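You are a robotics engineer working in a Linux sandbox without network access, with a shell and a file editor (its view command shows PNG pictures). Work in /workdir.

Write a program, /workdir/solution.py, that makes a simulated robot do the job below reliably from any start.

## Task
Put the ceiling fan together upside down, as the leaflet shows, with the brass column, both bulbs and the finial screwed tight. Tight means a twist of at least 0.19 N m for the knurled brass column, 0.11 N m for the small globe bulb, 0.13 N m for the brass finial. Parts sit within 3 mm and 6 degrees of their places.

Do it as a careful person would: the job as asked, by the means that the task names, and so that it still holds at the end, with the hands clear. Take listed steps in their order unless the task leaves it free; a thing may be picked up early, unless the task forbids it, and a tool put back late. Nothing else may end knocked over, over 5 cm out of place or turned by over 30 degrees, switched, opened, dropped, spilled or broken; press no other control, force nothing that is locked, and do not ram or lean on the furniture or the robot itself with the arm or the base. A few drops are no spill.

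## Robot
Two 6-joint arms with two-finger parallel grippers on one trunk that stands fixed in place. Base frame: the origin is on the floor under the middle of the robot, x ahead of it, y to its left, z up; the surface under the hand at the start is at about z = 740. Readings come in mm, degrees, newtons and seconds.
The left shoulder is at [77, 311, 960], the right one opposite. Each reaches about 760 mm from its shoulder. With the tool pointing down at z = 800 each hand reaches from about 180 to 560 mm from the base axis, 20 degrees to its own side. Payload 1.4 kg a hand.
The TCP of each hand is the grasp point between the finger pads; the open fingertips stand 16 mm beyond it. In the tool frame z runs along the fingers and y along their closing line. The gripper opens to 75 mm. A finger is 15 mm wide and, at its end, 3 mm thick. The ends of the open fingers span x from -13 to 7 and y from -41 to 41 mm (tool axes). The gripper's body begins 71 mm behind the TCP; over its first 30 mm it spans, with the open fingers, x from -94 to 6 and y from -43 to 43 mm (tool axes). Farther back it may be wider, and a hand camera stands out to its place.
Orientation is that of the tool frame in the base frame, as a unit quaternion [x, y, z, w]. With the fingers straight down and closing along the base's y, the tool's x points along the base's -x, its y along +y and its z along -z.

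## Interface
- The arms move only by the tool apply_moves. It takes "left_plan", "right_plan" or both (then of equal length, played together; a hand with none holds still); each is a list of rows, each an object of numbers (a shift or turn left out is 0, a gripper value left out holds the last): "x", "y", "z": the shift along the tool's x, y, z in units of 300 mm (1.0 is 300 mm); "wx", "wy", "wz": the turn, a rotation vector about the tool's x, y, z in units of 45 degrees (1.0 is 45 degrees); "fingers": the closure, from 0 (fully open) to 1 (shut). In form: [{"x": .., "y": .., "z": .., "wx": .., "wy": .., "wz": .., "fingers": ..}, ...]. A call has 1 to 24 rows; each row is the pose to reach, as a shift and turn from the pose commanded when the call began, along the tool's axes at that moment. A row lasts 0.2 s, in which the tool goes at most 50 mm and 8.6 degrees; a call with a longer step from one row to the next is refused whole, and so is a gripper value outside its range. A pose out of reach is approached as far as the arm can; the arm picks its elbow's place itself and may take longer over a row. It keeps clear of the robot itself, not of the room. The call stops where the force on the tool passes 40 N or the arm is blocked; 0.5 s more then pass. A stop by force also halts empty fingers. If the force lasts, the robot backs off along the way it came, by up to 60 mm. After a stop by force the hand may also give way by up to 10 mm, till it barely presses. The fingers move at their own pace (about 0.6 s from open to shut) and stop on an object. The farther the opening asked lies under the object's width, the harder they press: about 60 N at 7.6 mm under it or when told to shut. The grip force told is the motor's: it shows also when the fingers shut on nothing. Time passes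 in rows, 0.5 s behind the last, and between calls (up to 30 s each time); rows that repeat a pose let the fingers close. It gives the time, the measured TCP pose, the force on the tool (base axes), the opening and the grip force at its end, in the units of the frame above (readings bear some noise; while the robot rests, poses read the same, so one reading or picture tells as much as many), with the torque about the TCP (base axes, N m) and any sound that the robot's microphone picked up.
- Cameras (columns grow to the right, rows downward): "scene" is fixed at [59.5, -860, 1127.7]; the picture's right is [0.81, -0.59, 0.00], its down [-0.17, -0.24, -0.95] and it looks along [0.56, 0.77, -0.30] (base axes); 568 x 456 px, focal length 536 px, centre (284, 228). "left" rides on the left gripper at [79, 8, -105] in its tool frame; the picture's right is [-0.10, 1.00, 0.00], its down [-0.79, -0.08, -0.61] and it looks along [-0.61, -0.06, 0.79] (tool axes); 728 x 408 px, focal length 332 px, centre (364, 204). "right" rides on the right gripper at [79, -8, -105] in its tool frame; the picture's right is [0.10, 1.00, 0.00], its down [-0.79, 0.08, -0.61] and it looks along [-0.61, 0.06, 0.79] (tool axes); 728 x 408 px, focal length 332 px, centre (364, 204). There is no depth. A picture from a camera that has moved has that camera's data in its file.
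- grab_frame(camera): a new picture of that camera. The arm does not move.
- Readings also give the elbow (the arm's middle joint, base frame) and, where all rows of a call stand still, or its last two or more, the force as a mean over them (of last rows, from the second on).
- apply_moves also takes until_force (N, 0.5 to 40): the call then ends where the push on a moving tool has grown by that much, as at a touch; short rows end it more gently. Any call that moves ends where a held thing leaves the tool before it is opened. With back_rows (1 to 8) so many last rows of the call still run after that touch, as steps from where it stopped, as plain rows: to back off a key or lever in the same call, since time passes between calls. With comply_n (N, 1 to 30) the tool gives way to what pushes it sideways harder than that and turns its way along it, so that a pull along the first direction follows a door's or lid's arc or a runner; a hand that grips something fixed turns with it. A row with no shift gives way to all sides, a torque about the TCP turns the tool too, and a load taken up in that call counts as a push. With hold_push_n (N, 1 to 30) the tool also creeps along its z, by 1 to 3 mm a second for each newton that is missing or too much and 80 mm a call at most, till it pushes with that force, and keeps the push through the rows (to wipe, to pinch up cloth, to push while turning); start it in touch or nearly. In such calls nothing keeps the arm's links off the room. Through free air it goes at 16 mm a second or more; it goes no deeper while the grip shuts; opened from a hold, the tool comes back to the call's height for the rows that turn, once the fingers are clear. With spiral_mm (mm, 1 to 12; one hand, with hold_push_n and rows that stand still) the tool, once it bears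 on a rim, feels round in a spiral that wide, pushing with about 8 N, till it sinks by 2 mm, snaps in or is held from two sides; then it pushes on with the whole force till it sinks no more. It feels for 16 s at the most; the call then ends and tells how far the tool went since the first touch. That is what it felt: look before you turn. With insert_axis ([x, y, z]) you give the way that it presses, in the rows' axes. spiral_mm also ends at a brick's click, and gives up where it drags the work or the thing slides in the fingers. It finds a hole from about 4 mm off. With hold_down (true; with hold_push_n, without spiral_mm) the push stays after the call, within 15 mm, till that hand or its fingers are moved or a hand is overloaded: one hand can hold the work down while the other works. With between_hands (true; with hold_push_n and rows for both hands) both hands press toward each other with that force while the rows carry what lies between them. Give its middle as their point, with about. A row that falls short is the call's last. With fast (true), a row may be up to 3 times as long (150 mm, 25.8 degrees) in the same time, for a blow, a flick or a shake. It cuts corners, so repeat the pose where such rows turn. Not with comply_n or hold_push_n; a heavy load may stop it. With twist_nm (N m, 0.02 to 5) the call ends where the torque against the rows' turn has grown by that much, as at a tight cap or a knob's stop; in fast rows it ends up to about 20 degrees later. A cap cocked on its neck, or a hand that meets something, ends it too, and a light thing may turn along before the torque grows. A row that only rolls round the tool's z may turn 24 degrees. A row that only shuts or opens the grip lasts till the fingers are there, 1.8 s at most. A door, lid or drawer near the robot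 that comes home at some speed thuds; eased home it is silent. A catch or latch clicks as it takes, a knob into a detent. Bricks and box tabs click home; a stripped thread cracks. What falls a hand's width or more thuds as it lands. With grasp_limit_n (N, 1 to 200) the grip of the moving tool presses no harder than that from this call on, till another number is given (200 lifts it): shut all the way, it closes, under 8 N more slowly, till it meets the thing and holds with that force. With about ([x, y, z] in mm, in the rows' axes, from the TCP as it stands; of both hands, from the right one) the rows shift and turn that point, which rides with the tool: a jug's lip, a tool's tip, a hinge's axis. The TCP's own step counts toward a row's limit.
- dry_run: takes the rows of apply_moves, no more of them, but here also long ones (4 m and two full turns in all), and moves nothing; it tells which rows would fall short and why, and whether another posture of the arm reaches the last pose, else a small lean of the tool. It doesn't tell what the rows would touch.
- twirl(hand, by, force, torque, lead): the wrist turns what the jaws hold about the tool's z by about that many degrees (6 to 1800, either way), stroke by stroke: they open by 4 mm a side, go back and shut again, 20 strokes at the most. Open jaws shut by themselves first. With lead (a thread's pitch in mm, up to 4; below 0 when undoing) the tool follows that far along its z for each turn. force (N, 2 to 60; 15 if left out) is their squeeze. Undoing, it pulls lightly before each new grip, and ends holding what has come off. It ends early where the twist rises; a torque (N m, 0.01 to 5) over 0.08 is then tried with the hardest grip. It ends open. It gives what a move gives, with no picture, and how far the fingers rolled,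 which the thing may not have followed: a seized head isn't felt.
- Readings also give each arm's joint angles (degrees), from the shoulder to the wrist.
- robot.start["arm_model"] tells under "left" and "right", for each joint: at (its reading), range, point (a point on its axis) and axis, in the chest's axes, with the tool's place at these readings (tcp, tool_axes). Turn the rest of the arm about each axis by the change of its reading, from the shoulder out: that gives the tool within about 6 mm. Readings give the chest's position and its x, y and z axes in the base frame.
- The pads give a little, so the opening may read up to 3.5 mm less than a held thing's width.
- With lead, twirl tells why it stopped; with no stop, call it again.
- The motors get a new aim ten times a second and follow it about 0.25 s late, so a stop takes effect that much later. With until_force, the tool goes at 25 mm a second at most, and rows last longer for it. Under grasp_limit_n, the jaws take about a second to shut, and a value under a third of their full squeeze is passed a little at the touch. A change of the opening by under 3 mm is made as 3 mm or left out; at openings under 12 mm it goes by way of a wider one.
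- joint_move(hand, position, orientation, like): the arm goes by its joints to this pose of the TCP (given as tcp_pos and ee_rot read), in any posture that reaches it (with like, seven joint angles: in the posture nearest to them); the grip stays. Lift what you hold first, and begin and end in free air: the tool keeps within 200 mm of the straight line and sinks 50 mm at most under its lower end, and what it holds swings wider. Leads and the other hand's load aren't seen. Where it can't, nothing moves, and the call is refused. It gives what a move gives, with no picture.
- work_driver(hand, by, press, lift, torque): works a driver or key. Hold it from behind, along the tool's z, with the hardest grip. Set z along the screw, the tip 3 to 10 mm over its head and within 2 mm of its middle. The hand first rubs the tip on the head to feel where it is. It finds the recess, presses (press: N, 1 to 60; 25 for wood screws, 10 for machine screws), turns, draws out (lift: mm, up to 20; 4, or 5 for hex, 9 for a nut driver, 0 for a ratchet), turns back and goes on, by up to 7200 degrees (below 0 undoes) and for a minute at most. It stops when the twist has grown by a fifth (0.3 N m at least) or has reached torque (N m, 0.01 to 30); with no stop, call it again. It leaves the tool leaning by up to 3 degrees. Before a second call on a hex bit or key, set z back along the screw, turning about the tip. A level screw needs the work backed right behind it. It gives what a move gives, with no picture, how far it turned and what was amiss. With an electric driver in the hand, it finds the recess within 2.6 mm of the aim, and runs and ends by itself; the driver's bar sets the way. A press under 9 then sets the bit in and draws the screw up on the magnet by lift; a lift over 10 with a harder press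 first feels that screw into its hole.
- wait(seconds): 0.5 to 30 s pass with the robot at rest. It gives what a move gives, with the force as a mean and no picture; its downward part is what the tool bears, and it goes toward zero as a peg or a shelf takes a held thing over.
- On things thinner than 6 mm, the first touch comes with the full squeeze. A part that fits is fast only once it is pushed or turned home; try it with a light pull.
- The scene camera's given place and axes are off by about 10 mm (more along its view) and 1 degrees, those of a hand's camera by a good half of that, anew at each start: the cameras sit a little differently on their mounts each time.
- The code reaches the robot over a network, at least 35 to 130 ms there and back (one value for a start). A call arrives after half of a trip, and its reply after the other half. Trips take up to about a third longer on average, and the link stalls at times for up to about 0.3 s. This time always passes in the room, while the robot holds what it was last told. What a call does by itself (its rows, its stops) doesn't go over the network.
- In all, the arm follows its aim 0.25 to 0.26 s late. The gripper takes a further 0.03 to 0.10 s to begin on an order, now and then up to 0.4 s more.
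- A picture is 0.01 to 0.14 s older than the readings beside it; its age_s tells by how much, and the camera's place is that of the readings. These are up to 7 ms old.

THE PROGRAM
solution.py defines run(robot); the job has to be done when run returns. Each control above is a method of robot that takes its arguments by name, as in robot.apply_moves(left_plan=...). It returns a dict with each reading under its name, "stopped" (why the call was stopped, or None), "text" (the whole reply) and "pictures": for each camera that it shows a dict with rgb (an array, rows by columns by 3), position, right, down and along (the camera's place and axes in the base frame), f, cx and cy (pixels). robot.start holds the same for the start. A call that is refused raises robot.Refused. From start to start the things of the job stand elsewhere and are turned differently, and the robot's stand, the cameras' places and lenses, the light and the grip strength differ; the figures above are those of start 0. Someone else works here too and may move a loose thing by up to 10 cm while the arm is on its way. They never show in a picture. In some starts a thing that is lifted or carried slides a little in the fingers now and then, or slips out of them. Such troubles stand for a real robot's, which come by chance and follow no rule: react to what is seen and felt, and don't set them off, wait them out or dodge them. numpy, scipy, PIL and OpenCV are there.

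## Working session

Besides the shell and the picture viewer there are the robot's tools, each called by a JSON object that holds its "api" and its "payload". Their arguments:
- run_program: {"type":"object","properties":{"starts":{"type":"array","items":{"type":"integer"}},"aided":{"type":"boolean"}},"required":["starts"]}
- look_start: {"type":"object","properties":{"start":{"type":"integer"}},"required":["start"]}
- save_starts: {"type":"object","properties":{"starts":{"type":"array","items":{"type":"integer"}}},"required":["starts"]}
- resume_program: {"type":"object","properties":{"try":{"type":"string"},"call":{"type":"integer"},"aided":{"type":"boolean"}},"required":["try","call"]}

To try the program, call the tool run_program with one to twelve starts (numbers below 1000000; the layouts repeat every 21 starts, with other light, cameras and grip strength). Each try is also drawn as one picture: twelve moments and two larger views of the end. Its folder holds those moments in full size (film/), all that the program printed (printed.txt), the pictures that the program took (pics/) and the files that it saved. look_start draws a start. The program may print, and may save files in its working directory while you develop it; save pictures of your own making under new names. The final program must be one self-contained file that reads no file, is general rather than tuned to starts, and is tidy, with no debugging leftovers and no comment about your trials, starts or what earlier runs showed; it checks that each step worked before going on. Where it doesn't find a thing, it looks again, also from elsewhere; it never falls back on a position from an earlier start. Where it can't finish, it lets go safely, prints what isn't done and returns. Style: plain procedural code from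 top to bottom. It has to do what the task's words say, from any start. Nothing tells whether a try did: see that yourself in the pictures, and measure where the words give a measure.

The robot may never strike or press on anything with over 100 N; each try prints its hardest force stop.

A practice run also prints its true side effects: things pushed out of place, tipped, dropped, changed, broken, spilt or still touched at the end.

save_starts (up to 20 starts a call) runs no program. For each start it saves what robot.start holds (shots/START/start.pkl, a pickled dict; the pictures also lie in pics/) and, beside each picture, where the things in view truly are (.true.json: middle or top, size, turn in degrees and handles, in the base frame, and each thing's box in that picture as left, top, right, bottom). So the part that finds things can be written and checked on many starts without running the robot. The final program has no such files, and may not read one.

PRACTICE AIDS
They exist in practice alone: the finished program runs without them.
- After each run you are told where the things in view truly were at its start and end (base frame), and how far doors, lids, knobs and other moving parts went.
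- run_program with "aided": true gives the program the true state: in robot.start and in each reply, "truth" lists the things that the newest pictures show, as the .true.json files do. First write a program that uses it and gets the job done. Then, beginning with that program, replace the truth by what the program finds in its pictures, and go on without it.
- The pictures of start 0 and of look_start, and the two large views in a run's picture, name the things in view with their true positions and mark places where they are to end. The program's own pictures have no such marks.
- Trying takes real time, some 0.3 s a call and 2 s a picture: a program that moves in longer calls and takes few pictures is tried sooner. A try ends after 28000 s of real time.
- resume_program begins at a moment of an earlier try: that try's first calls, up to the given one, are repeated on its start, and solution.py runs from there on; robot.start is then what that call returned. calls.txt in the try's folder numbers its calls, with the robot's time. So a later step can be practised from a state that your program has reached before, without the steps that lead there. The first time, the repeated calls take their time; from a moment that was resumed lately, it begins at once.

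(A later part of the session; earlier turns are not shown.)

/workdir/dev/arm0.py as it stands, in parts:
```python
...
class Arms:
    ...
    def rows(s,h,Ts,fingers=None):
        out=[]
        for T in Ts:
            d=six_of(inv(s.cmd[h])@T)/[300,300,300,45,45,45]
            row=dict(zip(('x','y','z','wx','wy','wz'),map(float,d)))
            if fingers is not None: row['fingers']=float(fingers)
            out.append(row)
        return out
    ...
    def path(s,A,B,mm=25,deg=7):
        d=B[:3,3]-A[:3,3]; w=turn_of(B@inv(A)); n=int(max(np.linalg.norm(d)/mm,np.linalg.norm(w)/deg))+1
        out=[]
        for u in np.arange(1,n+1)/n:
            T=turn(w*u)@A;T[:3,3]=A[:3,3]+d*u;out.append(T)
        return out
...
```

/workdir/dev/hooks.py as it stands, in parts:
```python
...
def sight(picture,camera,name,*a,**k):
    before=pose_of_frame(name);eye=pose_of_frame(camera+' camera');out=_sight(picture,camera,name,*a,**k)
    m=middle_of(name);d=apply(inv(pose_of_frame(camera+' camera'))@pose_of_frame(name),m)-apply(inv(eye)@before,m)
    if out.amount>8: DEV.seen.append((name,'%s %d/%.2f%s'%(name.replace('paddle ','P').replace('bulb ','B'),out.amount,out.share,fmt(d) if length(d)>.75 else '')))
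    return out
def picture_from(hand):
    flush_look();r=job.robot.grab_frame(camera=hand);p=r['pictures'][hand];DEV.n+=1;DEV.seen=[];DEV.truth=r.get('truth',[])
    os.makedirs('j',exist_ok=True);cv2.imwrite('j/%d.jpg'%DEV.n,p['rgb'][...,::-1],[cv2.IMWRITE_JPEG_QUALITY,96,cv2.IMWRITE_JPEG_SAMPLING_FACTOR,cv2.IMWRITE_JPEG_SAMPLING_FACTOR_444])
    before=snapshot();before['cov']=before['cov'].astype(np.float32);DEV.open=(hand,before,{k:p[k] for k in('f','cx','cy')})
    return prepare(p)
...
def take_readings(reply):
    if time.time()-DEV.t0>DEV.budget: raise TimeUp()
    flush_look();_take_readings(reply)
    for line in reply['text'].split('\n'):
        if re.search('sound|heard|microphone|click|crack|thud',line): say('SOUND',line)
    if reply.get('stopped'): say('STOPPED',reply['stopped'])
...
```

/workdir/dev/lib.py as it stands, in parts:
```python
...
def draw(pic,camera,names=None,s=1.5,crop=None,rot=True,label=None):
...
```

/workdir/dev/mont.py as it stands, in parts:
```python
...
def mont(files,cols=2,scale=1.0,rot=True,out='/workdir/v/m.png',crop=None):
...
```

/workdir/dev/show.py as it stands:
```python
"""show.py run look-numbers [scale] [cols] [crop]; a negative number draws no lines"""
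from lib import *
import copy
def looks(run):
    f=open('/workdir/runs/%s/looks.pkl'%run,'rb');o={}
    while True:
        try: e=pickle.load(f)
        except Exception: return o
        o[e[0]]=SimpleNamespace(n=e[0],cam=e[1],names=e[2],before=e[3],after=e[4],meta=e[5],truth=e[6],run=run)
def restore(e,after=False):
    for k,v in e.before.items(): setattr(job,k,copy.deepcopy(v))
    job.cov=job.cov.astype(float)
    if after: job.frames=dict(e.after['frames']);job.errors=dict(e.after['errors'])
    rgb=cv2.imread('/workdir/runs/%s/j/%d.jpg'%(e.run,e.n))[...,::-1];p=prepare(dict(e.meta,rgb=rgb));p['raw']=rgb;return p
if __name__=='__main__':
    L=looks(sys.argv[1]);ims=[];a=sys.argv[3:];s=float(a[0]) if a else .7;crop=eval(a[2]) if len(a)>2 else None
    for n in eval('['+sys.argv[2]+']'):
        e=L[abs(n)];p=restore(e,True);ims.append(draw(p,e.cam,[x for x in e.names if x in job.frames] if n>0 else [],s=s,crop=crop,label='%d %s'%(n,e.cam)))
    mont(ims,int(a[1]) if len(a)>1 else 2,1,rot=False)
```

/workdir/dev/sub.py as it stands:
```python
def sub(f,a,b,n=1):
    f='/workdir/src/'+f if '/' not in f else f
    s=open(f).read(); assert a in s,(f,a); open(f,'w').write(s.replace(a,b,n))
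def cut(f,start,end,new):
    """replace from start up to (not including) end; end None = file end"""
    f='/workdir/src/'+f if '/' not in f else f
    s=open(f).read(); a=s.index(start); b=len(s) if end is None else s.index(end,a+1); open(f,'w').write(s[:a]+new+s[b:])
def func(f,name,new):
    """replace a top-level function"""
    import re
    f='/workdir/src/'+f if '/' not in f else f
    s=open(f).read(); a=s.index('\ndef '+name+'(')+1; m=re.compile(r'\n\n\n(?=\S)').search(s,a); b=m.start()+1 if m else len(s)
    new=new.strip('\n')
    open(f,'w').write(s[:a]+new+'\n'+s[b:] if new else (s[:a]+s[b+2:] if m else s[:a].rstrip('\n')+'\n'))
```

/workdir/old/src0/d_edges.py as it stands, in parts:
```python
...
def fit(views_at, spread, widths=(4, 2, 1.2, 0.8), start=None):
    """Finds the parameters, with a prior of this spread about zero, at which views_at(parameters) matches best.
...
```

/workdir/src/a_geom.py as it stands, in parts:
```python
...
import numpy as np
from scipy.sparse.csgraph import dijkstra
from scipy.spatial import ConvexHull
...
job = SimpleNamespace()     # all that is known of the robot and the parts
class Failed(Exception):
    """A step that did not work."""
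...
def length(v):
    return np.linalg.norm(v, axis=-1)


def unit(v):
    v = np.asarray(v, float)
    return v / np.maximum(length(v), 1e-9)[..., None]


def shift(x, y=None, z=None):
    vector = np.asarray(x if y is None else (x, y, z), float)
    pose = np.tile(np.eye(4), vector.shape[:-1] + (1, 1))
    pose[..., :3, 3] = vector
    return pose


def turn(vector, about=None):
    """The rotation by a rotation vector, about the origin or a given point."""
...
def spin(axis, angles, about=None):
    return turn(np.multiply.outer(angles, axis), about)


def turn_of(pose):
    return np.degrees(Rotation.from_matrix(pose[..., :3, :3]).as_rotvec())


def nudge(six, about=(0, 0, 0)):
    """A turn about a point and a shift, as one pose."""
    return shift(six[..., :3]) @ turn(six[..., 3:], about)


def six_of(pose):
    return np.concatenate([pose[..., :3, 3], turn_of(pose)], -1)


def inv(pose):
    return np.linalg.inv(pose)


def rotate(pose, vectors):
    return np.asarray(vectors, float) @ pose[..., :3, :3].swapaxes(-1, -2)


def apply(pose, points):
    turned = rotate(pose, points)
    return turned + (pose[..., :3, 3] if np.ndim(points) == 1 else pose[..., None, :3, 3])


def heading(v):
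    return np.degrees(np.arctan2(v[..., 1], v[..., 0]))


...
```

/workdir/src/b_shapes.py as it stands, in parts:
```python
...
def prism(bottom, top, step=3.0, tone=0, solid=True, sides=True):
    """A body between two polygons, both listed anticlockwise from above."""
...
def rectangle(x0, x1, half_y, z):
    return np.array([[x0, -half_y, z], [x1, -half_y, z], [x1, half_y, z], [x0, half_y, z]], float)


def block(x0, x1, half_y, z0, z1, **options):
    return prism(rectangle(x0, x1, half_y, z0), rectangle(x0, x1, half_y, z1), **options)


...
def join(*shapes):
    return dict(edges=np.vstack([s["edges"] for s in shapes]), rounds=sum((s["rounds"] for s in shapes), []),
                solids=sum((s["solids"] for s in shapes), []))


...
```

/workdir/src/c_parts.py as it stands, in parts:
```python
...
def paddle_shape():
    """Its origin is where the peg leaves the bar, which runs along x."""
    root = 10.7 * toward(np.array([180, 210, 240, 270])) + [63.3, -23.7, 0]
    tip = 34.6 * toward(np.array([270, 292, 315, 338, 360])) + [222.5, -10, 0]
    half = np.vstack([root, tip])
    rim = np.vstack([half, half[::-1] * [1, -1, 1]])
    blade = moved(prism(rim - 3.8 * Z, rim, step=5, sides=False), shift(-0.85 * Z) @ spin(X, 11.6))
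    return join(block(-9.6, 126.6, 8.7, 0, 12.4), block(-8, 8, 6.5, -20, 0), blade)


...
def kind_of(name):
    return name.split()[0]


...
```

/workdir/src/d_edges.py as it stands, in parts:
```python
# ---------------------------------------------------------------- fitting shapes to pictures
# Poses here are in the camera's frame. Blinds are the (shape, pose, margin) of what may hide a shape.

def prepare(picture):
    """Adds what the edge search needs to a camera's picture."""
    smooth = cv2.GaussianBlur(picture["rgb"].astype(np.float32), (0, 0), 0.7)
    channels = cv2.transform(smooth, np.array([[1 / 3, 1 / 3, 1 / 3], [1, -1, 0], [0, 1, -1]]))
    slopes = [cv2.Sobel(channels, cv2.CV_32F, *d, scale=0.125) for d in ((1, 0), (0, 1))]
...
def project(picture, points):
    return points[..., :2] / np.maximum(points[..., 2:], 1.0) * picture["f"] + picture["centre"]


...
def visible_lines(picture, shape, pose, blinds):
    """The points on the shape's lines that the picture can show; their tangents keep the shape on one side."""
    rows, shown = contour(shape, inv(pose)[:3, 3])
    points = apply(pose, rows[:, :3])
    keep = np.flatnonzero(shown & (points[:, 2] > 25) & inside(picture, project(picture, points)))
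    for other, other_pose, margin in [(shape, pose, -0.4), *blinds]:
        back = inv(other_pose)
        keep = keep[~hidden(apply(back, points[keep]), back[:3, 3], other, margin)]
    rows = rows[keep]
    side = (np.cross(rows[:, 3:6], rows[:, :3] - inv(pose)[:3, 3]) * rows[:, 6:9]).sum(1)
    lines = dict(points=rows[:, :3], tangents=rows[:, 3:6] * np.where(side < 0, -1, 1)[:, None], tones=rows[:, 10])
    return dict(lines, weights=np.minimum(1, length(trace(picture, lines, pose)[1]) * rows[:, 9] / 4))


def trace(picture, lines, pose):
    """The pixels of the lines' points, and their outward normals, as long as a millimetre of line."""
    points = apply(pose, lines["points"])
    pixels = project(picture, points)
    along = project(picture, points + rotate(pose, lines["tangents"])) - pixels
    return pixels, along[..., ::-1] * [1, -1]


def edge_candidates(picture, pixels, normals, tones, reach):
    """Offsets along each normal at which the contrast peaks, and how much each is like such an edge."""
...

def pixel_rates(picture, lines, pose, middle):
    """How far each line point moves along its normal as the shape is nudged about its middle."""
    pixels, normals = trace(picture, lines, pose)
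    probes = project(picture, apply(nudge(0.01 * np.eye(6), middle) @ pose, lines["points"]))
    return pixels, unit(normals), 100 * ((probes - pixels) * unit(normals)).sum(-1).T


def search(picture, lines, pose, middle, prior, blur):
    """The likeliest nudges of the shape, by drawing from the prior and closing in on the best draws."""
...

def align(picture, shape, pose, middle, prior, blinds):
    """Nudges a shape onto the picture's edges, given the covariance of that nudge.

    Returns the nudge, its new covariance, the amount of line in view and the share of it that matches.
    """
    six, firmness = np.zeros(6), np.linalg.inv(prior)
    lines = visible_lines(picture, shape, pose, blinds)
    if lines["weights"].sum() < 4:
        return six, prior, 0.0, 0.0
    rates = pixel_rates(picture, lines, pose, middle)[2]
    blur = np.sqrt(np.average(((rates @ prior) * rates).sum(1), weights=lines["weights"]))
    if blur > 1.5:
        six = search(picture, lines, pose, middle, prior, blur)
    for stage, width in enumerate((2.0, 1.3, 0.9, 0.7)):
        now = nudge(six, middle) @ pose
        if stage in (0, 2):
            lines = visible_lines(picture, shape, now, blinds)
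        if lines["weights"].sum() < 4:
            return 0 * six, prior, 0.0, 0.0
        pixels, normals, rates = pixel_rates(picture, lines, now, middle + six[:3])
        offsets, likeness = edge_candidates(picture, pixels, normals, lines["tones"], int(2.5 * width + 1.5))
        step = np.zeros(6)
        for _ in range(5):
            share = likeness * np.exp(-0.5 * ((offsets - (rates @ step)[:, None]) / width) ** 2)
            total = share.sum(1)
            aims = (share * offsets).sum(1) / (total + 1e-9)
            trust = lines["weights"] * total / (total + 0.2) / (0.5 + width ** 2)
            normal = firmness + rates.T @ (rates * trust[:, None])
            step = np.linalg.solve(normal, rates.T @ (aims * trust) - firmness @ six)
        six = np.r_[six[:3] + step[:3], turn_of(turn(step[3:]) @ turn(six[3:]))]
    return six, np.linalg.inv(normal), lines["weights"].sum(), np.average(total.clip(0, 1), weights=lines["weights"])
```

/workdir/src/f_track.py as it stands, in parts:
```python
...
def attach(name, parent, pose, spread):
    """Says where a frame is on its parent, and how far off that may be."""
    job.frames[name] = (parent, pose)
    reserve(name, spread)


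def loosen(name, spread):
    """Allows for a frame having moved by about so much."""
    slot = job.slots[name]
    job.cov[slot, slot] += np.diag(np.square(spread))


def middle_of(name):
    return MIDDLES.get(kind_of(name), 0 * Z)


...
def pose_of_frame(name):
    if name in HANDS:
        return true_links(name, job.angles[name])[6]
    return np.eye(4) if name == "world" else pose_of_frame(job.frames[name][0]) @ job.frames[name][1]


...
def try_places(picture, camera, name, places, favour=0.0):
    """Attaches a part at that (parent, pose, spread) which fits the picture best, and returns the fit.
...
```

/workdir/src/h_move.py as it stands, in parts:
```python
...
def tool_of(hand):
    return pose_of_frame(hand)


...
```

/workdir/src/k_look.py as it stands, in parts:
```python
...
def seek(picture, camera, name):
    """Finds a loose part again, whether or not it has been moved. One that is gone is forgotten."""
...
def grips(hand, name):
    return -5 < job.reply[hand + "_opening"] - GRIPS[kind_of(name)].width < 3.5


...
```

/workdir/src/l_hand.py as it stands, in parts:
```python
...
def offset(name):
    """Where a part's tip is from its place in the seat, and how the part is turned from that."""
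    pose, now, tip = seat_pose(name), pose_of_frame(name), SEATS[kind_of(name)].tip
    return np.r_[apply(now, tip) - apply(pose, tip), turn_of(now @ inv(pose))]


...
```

```bash
cd /workdir; cp -r src old/src_1630; cd dev; python - <<'E'
from sub import *
sub('d_edges.py','''    lines = dict(points=rows[:, :3], tangents=rows[:, 3:6] * np.where(side < 0, -1, 1)[:, None], tones=rows[:, 10])
''','''    lines = dict(points=rows[:, :3], tangents=rows[:, 3:6] * np.where(side < 0, -1, 1)[:, None],
                 normals=unit(rows[:, 6:9]), tones=rows[:, 10])
''')
func('d_edges.py','pixel_rates','''
def pixel_rates(picture, lines, pose, middle):
    """How far each line point moves along its normal as the shape is nudged about its middle, and as it swells."""
    pixels, normals = trace(picture, lines, pose)
    probes = [*apply(nudge(0.01 * np.eye(6), middle) @ pose, lines["points"]),
              apply(pose, lines["points"] + 0.01 * lines["normals"])]
    return pixels, unit(normals), 100 * ((project(picture, np.array(probes)) - pixels) * unit(normals)).sum(-1).T
''')
func('d_edges.py','align','''
def align(picture, shape, pose, middle, prior, blinds):
    """Nudges a shape onto the picture's edges, given the covariance of that nudge.

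    Bevels and glints make a part look a little thicker or thinner, so the shape may also swell.
    Returns the nudge, its new covariance, the amount of line in view and the share of it that matches.
    """
    six, swell, firmness = np.zeros(6), 0.0, np.linalg.inv(block_diag(prior, BEVEL ** 2))
    lines = visible_lines(picture, shape, pose, blinds)
    if lines["weights"].sum() < 4:
        return six, prior, 0.0, 0.0
    rates = pixel_rates(picture, lines, pose, middle)[2][:, :6]
    blur = np.sqrt(np.average(((rates @ prior) * rates).sum(1), weights=lines["weights"]))
    if blur > 1.5:
        six = search(picture, lines, pose, middle, prior, blur)
    for stage, width in enumerate((2.0, 1.3, 0.9, 0.7)):
        now = nudge(six, middle) @ pose
        if stage in (0, 2):
            lines = visible_lines(picture, shape, now, blinds)
        if lines["weights"].sum() < 4:
            return 0 * six, prior, 0.0, 0.0
        pixels, normals, rates = pixel_rates(picture, lines, now, middle + six[:3])
        pixels = pixels + normals * rates[:, 6:] * swell
        offsets, likeness = edge_candidates(picture, pixels, normals, lines["tones"], int(2.5 * width + 1.5))
        step = np.zeros(7)
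        for _ in range(5):
            share = likeness * np.exp(-0.5 * ((offsets - (rates @ step)[:, None]) / width) ** 2)
            total = share.sum(1)
            aims = (share * offsets).sum(1) / (total + 1e-9)
            trust = lines["weights"] * total / (total + 0.2) / (0.5 + width ** 2)
            normal = firmness + rates.T @ (rates * trust[:, None])
            step = np.linalg.solve(normal, rates.T @ (aims * trust) - firmness @ np.r_[six, swell])
        six, swell = np.r_[six[:3] + step[:3], turn_of(turn(step[3:6]) @ turn(six[3:]))], swell + step[6]
    return six, np.linalg.inv(normal)[:6, :6], lines["weights"].sum(), np.average(total.clip(0, 1), weights=lines["weights"])
''')
sub('d_edges.py','''may hide a shape.

''','''may hide a shape.

BEVEL = 0.9     # how far a seen edge may lie outside or inside the true one


''')
sub('a_geom.py','from scipy.sparse','from scipy.linalg import block_diag\nfrom scipy.sparse')
E
cat > sw.py <<'E'
"""swell seen per kind: fits with the true-ish pose"""
from show import *
import collections
src=open('/workdir/src/d_edges.py').read().replace("    return six, np.linalg.inv(normal)[:6, :6]","    SW[:]=[swell,np.sqrt(np.linalg.inv(normal)[6,6])]\n    return six, np.linalg.inv(normal)[:6, :6]");SW=[0,0];exec(src,align.__globals__);align.__globals__['SW']=SW
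R=collections.defaultdict(list)
for run in sys.argv[1:]:
    L=looks(run)
    for n in list(L)[8:200:2]:
        e=L[n];p=restore(e,True)
        for name in set(e.names):
            if name in job.frames and name!='board':
                d=length(apply(inv(pose_of_frame(e.cam+' camera'))@pose_of_frame(name),middle_of(name)))
                if d>330: continue
                s=fit(p,e.cam,name)
                if s.share>.45 and s.amount>25: R[kind_of(name),job.frames[name][0] in HANDS].append(SW+[s.share])
for k,v in sorted(R.items()): v=np.array(v);print(k,len(v),'swell mean %.2f sd %.2f post %.2f share %.2f'%(v[:,0].mean(),v[:,0].std(),v[:,1].mean(),v[:,2].mean()))
E
python sw.py 016_start48 016_start56 016_start50 016_start51 016_start43 016_start54
```

```text
('bulb', False) 134 swell mean -0.01 sd 0.20 post 0.13 share 0.63
('bulb', True) 31 swell mean 0.04 sd 0.09 post 0.12 share 0.57
('column', False) 72 swell mean -0.03 sd 0.08 post 0.09 share 0.70
('column', True) 11 swell mean -0.05 sd 0.04 post 0.08 share 0.71
('cover', False) 72 swell mean 0.06 sd 0.29 post 0.15 share 0.64
('cover', True) 15 swell mean -0.02 sd 0.02 post 0.05 share 0.62
('finial', False) 29 swell mean -0.05 sd 0.12 post 0.14 share 0.57
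('finial', True) 1 swell mean 0.04 sd 0.00 post 0.17 share 0.64
('motor', False) 198 swell mean 0.02 sd 0.12 post 0.09 share 0.62
('paddle', False) 179 swell mean -0.07 sd 0.38 post 0.16 share 0.65
('paddle', True) 37 swell mean 0.15 sd 0.26 post 0.14 share 0.65
('pan', False) 110 swell mean 0.03 sd 0.09 post 0.07 share 0.60
('pan', True) 10 swell mean 0.01 sd 0.03 post 0.04 share 0.71
('shade', False) 3 swell mean 0.00 sd 0.02 post 0.10 share 0.72
('shade', True) 5 swell mean 0.00 sd 0.01 post 0.08 share 0.64
('washer', False) 17 swell mean -0.04 sd 0.04 post 0.14 share 0.88
('washer', True) 2 swell mean -0.02 sd 0.00 post 0.16 share 0.89
```

```bash
cd /workdir/dev; python - <<'E'
from sub import *
func('k_look.py','check_hold','''
def sight_held(picture, camera, name):
    """Learns how a held part sits in the fingers, where it may have slid."""
    hand, hold = job.frames[name]
    loosen(name, [0.3, 0.05, 0.3, 0.1, 0.4, 0.1])
    kept, seen = job.cov.copy(), fit(picture, camera, name)
    lower_down = shift(-3 * tool_of(hand)[2, :3] * [1, 0, 1]) @ hold
    slid = try_places(picture, camera, name, [(hand, lower_down, [7, 0.7, 7, 2, 7, 2])])
    if slid.share < 0.4 or slid.evidence < seen.evidence + 0.05 * seen.amount:
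        job.frames[name], job.cov = (hand, hold), kept
    return sight(picture, camera, name)


def check_hold(hand, name, camera=None):
    """Makes sure that the hand still holds the part, and looks at the part and the fan."""
    if not grips(hand, name):
        raise Failed("the %s has left the hand" % name)
    camera = camera or hand
    picture = picture_from(camera)
    for part in ["motor", "board", *job.done]:
        sight(picture, camera, part)
    sight_held(picture, camera, name)
''')
E
cat > rp.py <<'E'
"""rp.py run name n0 n1 [draw looks]: replays looks with the present code"""
from show import *
L=looks(sys.argv[1]);name=sys.argv[2];n0,n1=int(sys.argv[3]),int(sys.argv[4]);D=eval('['+sys.argv[5]+']') if len(sys.argv)>5 else [];ims=[]
restore(L[n0]);g=GRIPS[kind_of(name)]
def pic(e):
    rgb=cv2.imread('/workdir/runs/%s/j/%d.jpg'%(e.run,e.n))[...,::-1];p=prepare(dict(e.meta,rgb=rgb));p['raw']=rgb;return p
for n in range(n0,n1+1):
    e=L[n];par=e.before['frames'][name][0];job.seats=e.before['seats']
    if par in HANDS and job.frames[name][0]!=par:
        hold=inv(tool_of(par))@pose_of_frame(name);attach(name,par,shift(-apply(hold,g.point)*Y)@hold,[1.5,.7,1.5,2,3,2]);print('  hold',apply(job.frames[name][1],g.point).round(1))
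    take_readings(e.before['reply']);p=pic(e)
    if par in HANDS:
        for part in ['motor','board',*job.done]: sight(p,e.cam,part)
        s=sight_held(p,e.cam,name);h=job.frames[name][1];o=e.after['frames'][name][1]
        print(n,e.cam[0],'%d/%.2f'%(s.amount,s.share),apply(h,g.point).round(1),'tilt %.1f'%heading(rotate(h,Z)[[2,0]]),'sd',np.sqrt(np.diag(job.cov)[job.slots[name]]).round(1),'old',apply(o,g.point).round(1),'%.1f'%heading(rotate(o,Z)[[2,0]]),offset(name)[:3].round(1) if name in job.seats else '')
    else:
        for part in ['motor','board',*job.done]: sight(p,e.cam,part)
        if n==n0: seek(p,e.cam,name)
        s=sight(p,e.cam,name);print(n,e.cam[0],'%d/%.2f'%(s.amount,s.share),six_of(job.frames[name][1]).round(1),'old',six_of(e.after['frames'][name][1]).round(1))
    if n in D:
        c=apply(inv(pose_of_frame(e.cam+' camera'))@pose_of_frame(name),SEATS[kind_of(name)].tip+10*Z)
        h=max(20,int(35*p['f']/c[2]));u,v=np.array([727,407])-project(p,c);W=300;s=W/2/h
        for names in ([],[name,'motor',*job.done]):
            im=cv2.getRectSubPix(draw(p,e.cam,names,s=s),(W,W),(float(u*s),float(v*s)));cv2.putText(im,'%d %s'%(n,e.cam),(3,14),0,.5,(0,255,255),1);ims.append(im)
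if ims: mont(ims,4,1,rot=False)
E
awk '$1+0>=440 && $1+0<=474' ../runs/016_start53/trace.txt | grep '#' | cut -c1-60; python rp.py 016_start53 "paddle 3" 110 123 | grep -v '^$'; python rp.py 016_start56 "paddle 2" 39 52
```

```text
 440.0  #108 L motor 251/0.62[-1.2 0.5 0.2]; board 158/0.52;
 447.4   #109 L motor 104/0.72[0.5 -1.4 0.6]; board 113/0.61
 450.6  #110 L motor 402/0.55[0 1.1 0.2]; board 247/0.51; sh
 450.6 #111 R motor 373/0.55[-0.8 0.4 0.7]; board 270/0.60; 
 455.1   #112 L motor 99/0.73[-0.5 -1 -0.6]; board 109/0.61;
 457.8   #113 L motor 31/0.73[-0.4 -0.6 -0.6]; board 115/0.4
 459.8   #114 L motor 22/0.79; board 90/0.51; P3 81/0.56
 463.6  #115 L P3 65/0.55[-1.1 0.2 -0.9]; motor 84/0.74; boa
 468.4  #116 L P3 65/0.62; motor 190/0.47[0.1 1 1.6]; board 
110 l 144/0.65 [-196.3  322.5   17.1   -4.8    1.8    0.9] old [-199.1  324.6   21.5   -2.1    2.7    0.2]
111 r 33/0.58 [-197.9  323.3   19.8   -4.3    2.     0.8] old [-199.4  324.6   21.9   -2.     2.5    0.3]
112 l 114/0.84 [-199.5  324.    22.1   -3.8    2.3    0.4] old [-196.9  323.8    8.9   -1.6   -2.5    0.2]
113 l 89/0.56 [-199.4  323.9   22.3   -3.6    2.4    0.4] old [-197.3  324.    13.6   -1.8   -0.2    0.2]
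114 l 82/0.52 [-199.3  323.8   21.7   -3.6    2.3    0.3] old [-197.5  324.    13.9   -1.4   -0.2    0.2]
  hold [0.9 0.  0.5]
115 l 66/0.59 [ 1.  -1.3 -0.8] tilt 171.5 sd [0.7 0.4 1.4 1.4 0.5 0.4] old [-2.  -1.2  6.3] 167.9 [-113.9  224.8  -14.9]
116 l 64/0.65 [-1.6 -1.9  5. ] tilt 167.7 sd [2.  0.5 4.7 1.6 0.5 0.5] old [-2.1 -1.6  6.5] 167.8 [ 1.4 -2.7 45.2]
117 r 177/0.75 [ 2.1 -1.3 -2.5] tilt 171.4 sd [0.6 0.7 0.6 0.3 0.3 0.6] old [-2.1 -1.6  6.5] 167.8 [-0.7 -5.8 55.5]
118 l 64/0.56 [ 0.4 -1.8  5.8] tilt 169.3 sd [1.9 0.4 4.7 1.4 0.6 0.4] old [-2.2 -1.7  6.7] 167.8 [ 8.  -6.5 31.7]
119 r 183/0.75 [ 2.7 -1.1 -2.5] tilt 171.3 sd [0.4 0.3 0.5 0.3 0.3 0.4] old [-2.2 -1.7  6.7] 167.8 [ 6.5 -7.7 41.4]
120 l 64/0.56 [ 1.1 -1.6  3.7] tilt 169.3 sd [1.9 0.4 4.7 1.4 0.6 0.4] old [-2.2 -1.8  6.8] 167.7 [ 0.9 -4.5 30.5]
121 r 194/0.72 [ 3.  -1.2 -2.5] tilt 171.1 sd [0.4 0.3 0.5 0.3 0.3 0.3] old [-2.2 -1.8  6.8] 167.7 [ 0.3 -5.7 37.8]
122 l 53/0.60 [ 3.5 -0.5 -3.1] tilt 172.3 sd [1.9 0.4 4.6 1.3 0.5 0.4] old [-2.2 -1.8  6.7] 167.9 [-5.  -5.6 26. ]
123 r 203/0.69 [ 2.5 -0.7 -2.9] tilt 171.5 sd [0.4 0.3 0.4 0.3 0.3 0.3] old [-2.2 -1.8  6.7] 167.9 [-3.9 -4.4 25.2]
39 r 184/0.61 [-198.5 -329.9   22.1   -2.9    1.7    1.7] old [-201.8 -324.7   25.5   -1.     2.9   -0. ]
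40 r 114/0.67 [-200.1 -325.2   23.1   -2.9    2.2    0.4] old [-200.1 -325.2   22.1   -2.3    2.4    0.4]
41 r 102/0.55 [-200.1 -325.6   23.2   -2.9    2.3    0.4] old [-200.2 -325.2   23.3   -1.6    3.2    0.4]
42 r 87/0.54 [-200.  -325.7   23.4   -2.8    2.3    0.4] old [-200.1 -325.2   23.2   -1.1    3.4    0.4]
  hold [-3.3 -0.   4.2]
43 r 49/0.64 [-2.7  0.3  2.8] tilt 168.4 sd [0.8 0.4 1.4 1.5 0.5 0.5] old [-3.   0.4  3.6] 168.6 [-117.  -329.   -20.9]
44 r 42/0.77 [-6.4  1.1 11.3] tilt 164.6 sd [2.3 0.4 4.8 1.6 0.6 0.6] old [-6.6  1.6 16.6] 167.0 [ 5.2 -0.  38.1]
45 l 191/0.52 [-3.2  0.6  2.8] tilt 166.8 sd [0.4 0.3 0.6 0.4 0.3 0.4] old [-6.6  1.6 16.6] 167.0 [ 4.5  2.4 48.1]
46 r 43/0.65 [-2.8  0.6  3.2] tilt 166.6 sd [0.4 0.3 0.7 0.4 0.4 0.3] old [-6.   1.5 14.9] 166.7 [ 5.3  2.3 44.8]
47 l 193/0.59 [-2.8  0.6  2.3] tilt 167.2 sd [0.4 0.3 0.5 0.3 0.3 0.3] old [-6.   1.5 14.9] 166.7 [ 5.2  2.4 46. ]
48 r 43/0.64 [-2.6  0.6  2.8] tilt 166.9 sd [0.4 0.2 0.6 0.3 0.4 0.3] old [-6.2  1.5 15.4] 166.8 [ 0.3  1.4 40.1]
49 l 197/0.56 [-2.7  0.6  2.2] tilt 167.1 sd [0.4 0.2 0.5 0.3 0.3 0.3] old [-6.2  1.5 15.4] 166.8 [ 0.3  1.3 40.8]
50 r 40/0.80 [-1.6  0.9  5.9] tilt 170.2 sd [2.3 0.4 4.7 1.5 1.  0.5] old [-6.2  1.5 15.5] 167.4 [-4.3  3.3 20.5]
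51 l 206/0.61 [0.2 0.6 2.1] tilt 167.5 sd [0.4 0.3 0.5 0.4 0.3 0.3] old [-6.2  1.5 15.5] 167.4 [-3.7  2.9 23.3]
52 r 40/0.78 [-1.4  0.9  5.8] tilt 170.8 sd [2.3 0.4 4.7 1.5 1.  0.4] old [-6.1  1.6 15.5] 167.9 [-3.8  3.3 18.1]
```

```bash
cd /workdir/dev; cat > /tmp/q.py <<'E'
import sys;sys.path.insert(0,'/workdir/dev')
from show import *
ims=[]
for run,n,name,pos,tilt in [('016_start53',120,'paddle 3',(2.7,-1.1,-2.5),171.3),('016_start56',46,'paddle 2',(-2.8,.6,2.3),167.2)]:
    e=looks(run)[n];p=restore(e,True);h,T=job.frames[name];g=GRIPS['paddle']
    T=spin(Y,tilt-heading(rotate(T,Z)[[2,0]]))@T;T=shift(np.array(pos)-apply(T,g.point))@T;job.frames[name]=(h,T)
    c=apply(inv(pose_of_frame(e.cam+' camera'))@pose_of_frame(name),10*X+12*Z)
    u,v=np.array([727,407])-project(p,c);W=330;s=3
    for names in ([],[name]): ims.append(cv2.getRectSubPix(draw(p,e.cam,names,s=s),(W,500),(float(u*s),float(v*s))))
mont(ims,4,1,rot=False)
E
python /tmp/q.py
```

```text
(no output)
```

View /workdir/v/m.png

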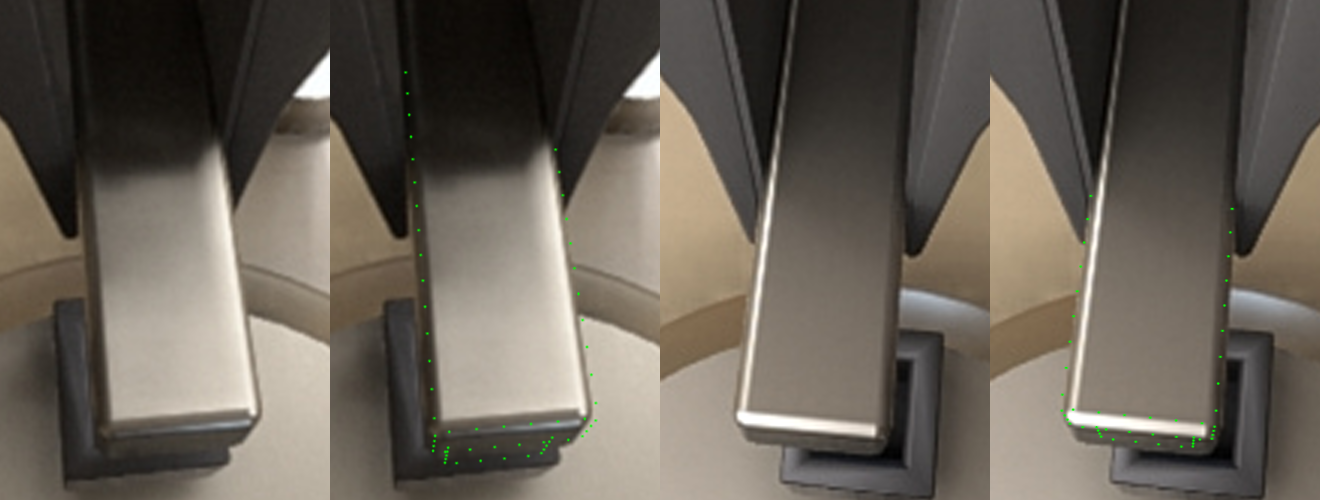

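```bash
cd /workdir/dev; python - <<'E'
from sub import *
sub('k_look.py',"seen.evidence + 0.05 * seen.amount:\n        job.frames[name], job.cov = (hand, hold), kept\n    return","seen.evidence + (0.15 if camera == hand else 0.04) * seen.amount:\n        job.frames[name], job.cov = (hand, hold), kept\n    return")
sub('c_parts.py',"    return join(block(-9.6, 126.6, 8.7, 0, 12.4), block(","    bar = prism(rectangle(-9.6, 126.6, 8.6, 0), rectangle(-9.2, 126.2, 8.2, 12.3))\n    return join(bar, block(")
E
for r in 55 49 51; do awk '/take .* finial/{c=1} c&&/#/{print $2,$3;if(++k==1)exit}' ../runs/016_start$r/trace.txt; grep -n -E "take .* finial|enter .* finial" ../runs/016_start$r/trace.txt | head -4; done; python rp.py 016_start53 "paddle 3" 112 123;
```

```text
#58 R
133: 272.7  > take right finial [-9 0 13 0 106 0]
141: 302.2  > enter right finial
#58 R
133: 257.7  > take right finial [-8 0 8 -6 75 -9]
152: 293.8  > take right finial [-9 0 10 2 89 -2]
164: 324.1  > take right finial [-9 0 13 0 106 0]
172: 346.1  > enter right finial
#58 R
136: 244.2  > take right finial [-9 0 13 0 112 0]
144: 271.8  > enter right finial
112 l 111/0.89 [-199.4  324.7   19.1   -0.3    0.9   -0. ] old [-196.9  323.8    8.9   -1.6   -2.5    0.2]
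113 l 89/0.59 [-199.6  324.7   23.3   -0.2    2.6   -0. ] old [-197.3  324.    13.6   -1.8   -0.2    0.2]
114 l 83/0.53 [-199.5  324.6   22.3   -0.2    2.2   -0. ] old [-197.5  324.    13.9   -1.4   -0.2    0.2]
  hold [ 1.3  0.  -0.3]
115 l 67/0.58 [ 1.  -1.1 -0.8] tilt 170.6 sd [0.7 0.3 1.4 1.1 0.5 0.4] old [-2.  -1.2  6.3] 167.9 [-113.3  226.4  -15.4]
116 l 78/0.64 [-1.4 -1.4  3.9] tilt 166.8 sd [2.  0.4 4.7 0.5 0.6 0.4] old [-2.1 -1.6  6.5] 167.8 [-2.2 -1.6 46. ]
117 r 176/0.75 [ 2.2  0.5 -2.2] tilt 171.4 sd [0.5 0.7 0.6 0.3 0.3 0.6] old [-2.1 -1.6  6.5] 167.8 [-2.5 -5.7 55.3]
118 l 77/0.63 [-0.7 -1.2  2.2] tilt 166.8 sd [2.  0.4 4.7 0.5 0.5 0.4] old [-2.2 -1.7  6.7] 167.8 [ 5.  -2.9 33.9]
119 r 186/0.74 [ 1.9  0.6 -2.9] tilt 171.7 sd [0.5 0.7 0.5 0.3 0.3 0.6] old [-2.2 -1.7  6.7] 167.8 [ 4.4 -6.8 41.6]
120 l 65/0.51 [ 1.7 -0.3 -2.8] tilt 171.4 sd [0.4 0.3 0.5 0.3 0.4 0.3] old [-2.2 -1.8  6.8] 167.7 [-0.5 -4.5 37.8]
121 r 198/0.71 [ 2.1 -0.3 -3. ] tilt 171.5 sd [0.4 0.3 0.4 0.2 0.3 0.3] old [-2.2 -1.8  6.8] 167.7 [-0.5 -4.9 38.1]
122 l 58/0.52 [ 1.8 -0.3 -3. ] tilt 171.3 sd [0.4 0.2 0.5 0.2 0.3 0.3] old [-2.2 -1.8  6.7] 167.9 [-3.6 -3.8 24.8]
123 r 202/0.69 [ 1.9 -0.3 -3.2] tilt 171.5 sd [0.4 0.2 0.4 0.2 0.3 0.3] old [-2.2 -1.8  6.7] 167.9 [-3.7 -3.9 25.1]
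```

```bash
cd /workdir/dev; python - <<'E'
from sub import *
sub('k_look.py',"    if slid.share < 0.4 or slid.evidence < seen.evidence + (0.15 if camera == hand else 0.04) * seen.amount:","    if slid.share < max(0.4, seen.share + (0.18 if camera == hand else 0.05)) or slid.amount < 0.7 * seen.amount:")
E
python rp.py 016_start53 "paddle 3" 112 123 | tail -8; python rp.py 016_start56 "paddle 2" 40 50| tail -8;  python rp.py 016_start55 finial 58 70 "66,67,68,69"
```

```text
116 l 75/0.53 [ 0.8 -1.1 -0.3] tilt 170.0 sd [0.7 0.3 1.4 0.7 0.5 0.3] old [-2.1 -1.6  6.5] 167.8 [-2.2 -4.4 52. ]
117 r 173/0.74 [ 1.7 -1.  -2.3] tilt 171.2 sd [0.4 0.2 0.5 0.3 0.3 0.3] old [-2.1 -1.6  6.5] 167.8 [-1.  -5.4 55.2]
118 l 71/0.47 [ 1.7 -1.1 -2.2] tilt 171.1 sd [0.4 0.2 0.6 0.3 0.4 0.3] old [-2.2 -1.7  6.7] 167.8 [ 6.3 -6.8 40.6]
119 r 185/0.74 [ 1.9 -1.  -2.8] tilt 171.6 sd [0.4 0.2 0.5 0.2 0.3 0.3] old [-2.2 -1.7  6.7] 167.8 [ 6.3 -7.  41.6]
120 l 64/0.50 [ 2.  -1.  -2.7] tilt 171.4 sd [0.4 0.2 0.5 0.2 0.4 0.3] old [-2.2 -1.8  6.8] 167.7 [ 0.2 -5.  37.8]
121 r 197/0.71 [ 2.2 -1.  -3. ] tilt 171.5 sd [0.4 0.2 0.4 0.2 0.3 0.3] old [-2.2 -1.8  6.8] 167.7 [ 0.2 -5.2 38.2]
122 l 65/0.52 [ 2.3 -1.1 -2.9] tilt 171.4 sd [0.4 0.2 0.5 0.2 0.3 0.3] old [-2.2 -1.8  6.7] 167.9 [-2.9 -4.4 24.9]
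123 r 201/0.70 [ 2.1 -1.  -3. ] tilt 171.6 sd [0.3 0.2 0.4 0.2 0.2 0.3] old [-2.2 -1.8  6.7] 167.9 [-2.9 -4.3 25.1]
43 r 58/0.64 [-2.3  0.3  2.1] tilt 167.6 sd [0.7 0.4 1.4 1.4 0.5 0.5] old [-3.   0.4  3.6] 168.6 [-117.  -328.1  -20.4]
44 r 45/0.55 [-2.2  0.4  1.8] tilt 167.6 sd [0.7 0.3 1.4 1.2 0.4 0.4] old [-6.6  1.6 16.6] 167.0 [ 5.   3.6 49.6]
45 l 189/0.55 [-2.3  0.2  1.9] tilt 167.2 sd [0.4 0.2 0.6 0.4 0.3 0.3] old [-6.6  1.6 16.6] 167.0 [ 4.1  3.1 49.2]
46 r 45/0.79 [-5.1  1.   8. ] tilt 163.6 sd [2.3 0.4 4.8 1.5 0.6 0.6] old [-6.   1.5 14.9] 166.7 [ 6.9 -0.1 38.2]
47 l 189/0.61 [-3.   0.6  1.9] tilt 166.8 sd [0.4 0.3 0.6 0.4 0.3 0.4] old [-6.   1.5 14.9] 166.7 [ 5.7  1.9 46.1]
48 r 45/0.59 [-2.8  0.6  2.5] tilt 166.2 sd [0.4 0.2 0.6 0.4 0.4 0.3] old [-6.2  1.5 15.4] 166.8 [ 0.8  0.8 39.9]
49 l 194/0.57 [-2.8  0.6  1.6] tilt 167.0 sd [0.4 0.2 0.5 0.3 0.3 0.3] old [-6.2  1.5 15.4] 166.8 [ 0.7  1.  41.1]
50 r 44/0.77 [-3.2  1.1  3.6] tilt 163.6 sd [2.3 0.4 4.8 1.5 1.  0.6] old [-6.2  1.5 15.5] 167.4 [-3.1 -2.2 19.3]
58 r 53/0.54 [-136.7 -218.8   12.1   74.5   63.1  -67.7] old [-136.4 -218.    12.1   74.4   63.   -67.6]
59 r 56/0.62 [-136.6 -218.6   12.1   74.6   63.2  -67.6] old [-136.4 -218.    12.1   74.7   63.2  -67.6]
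60 r 58/0.60 [-136.7 -218.5   12.1   74.8   63.2  -67.6] old [-136.4 -217.9   12.2   74.9   63.2  -67.6]
  hold [-1.5  0.  10.7]
61 r 48/0.66 [-1.4  0.6 10.8] tilt -105.7 sd [0.8 0.2 1.2 1.9 0.6 0.8] old [-0.8  0.5  9.9] -105.7 [-118.1 -217.7 -202.3]
62 r 48/0.63 [-1.5  0.6 10.9] tilt -105.8 sd [0.8 0.2 1.1 1.9 0.5 0.7] old [-0.7  0.5  9.8] -105.8 [ 2.1 -0.7 36. ]
63 l 20/0.61 [ 0.2  0.6 14.9] tilt -101.4 sd [0.9 0.7 0.9 2.  1.8 1.9] old [-0.7  0.5  9.8] -105.8 [ 4.4  0.1 33.1]
64 r 48/0.51 [-2.3  0.5 13.4] tilt -104.0 sd [0.5 0.2 0.8 1.9 0.6 0.8] old [-0.7  0.6  9.6] -105.8 [ 3.8  0.6 27.9]
65 l 19/0.60 [-0.2  0.5 13.9] tilt -100.5 sd [0.8 0.7 1.  2.  2.1 1.9] old [-0.7  0.6  9.6] -105.8 [ 3.3  0.3 25.7]
66 r 48/0.65 [-2.4  0.8 12.2] tilt -105.8 sd [0.5 0.2 0.7 1.9 0.6 0.8] old [-0.6  0.6  9.6] -105.8 [ 1.3  0.8 17. ]
67 l 19/0.56 [-1.1  0.8 14.1] tilt -107.3 sd [0.6 0.7 0.9 2.  2.1 1.9] old [-0.6  0.6  9.6] -105.8 [ 3.   1.7 15.2]
68 r 42/0.52 [-2.3  0.8 12.1] tilt -105.8 sd [0.4 0.2 0.6 1.9 0.7 0.8] old [-0.6  0.6  9.5] -105.8 [4.1 2.8 9.2]
69 l 16/0.48 [-2.   0.8 12.4] tilt -98.4 sd [0.6 0.7 1.  2.  2.3 2. ] old [-0.6  0.6  9.5] -105.8 [3.1 2.3 8.9]
70 r 43/0.59 [-2.3  0.8 12.1] tilt -105.8 sd [0.5 0.2 0.6 1.9 0.7 0.8] old [-0.6  0.6  9.5] -105.8 [ 4.1  2.7 11.4]
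```

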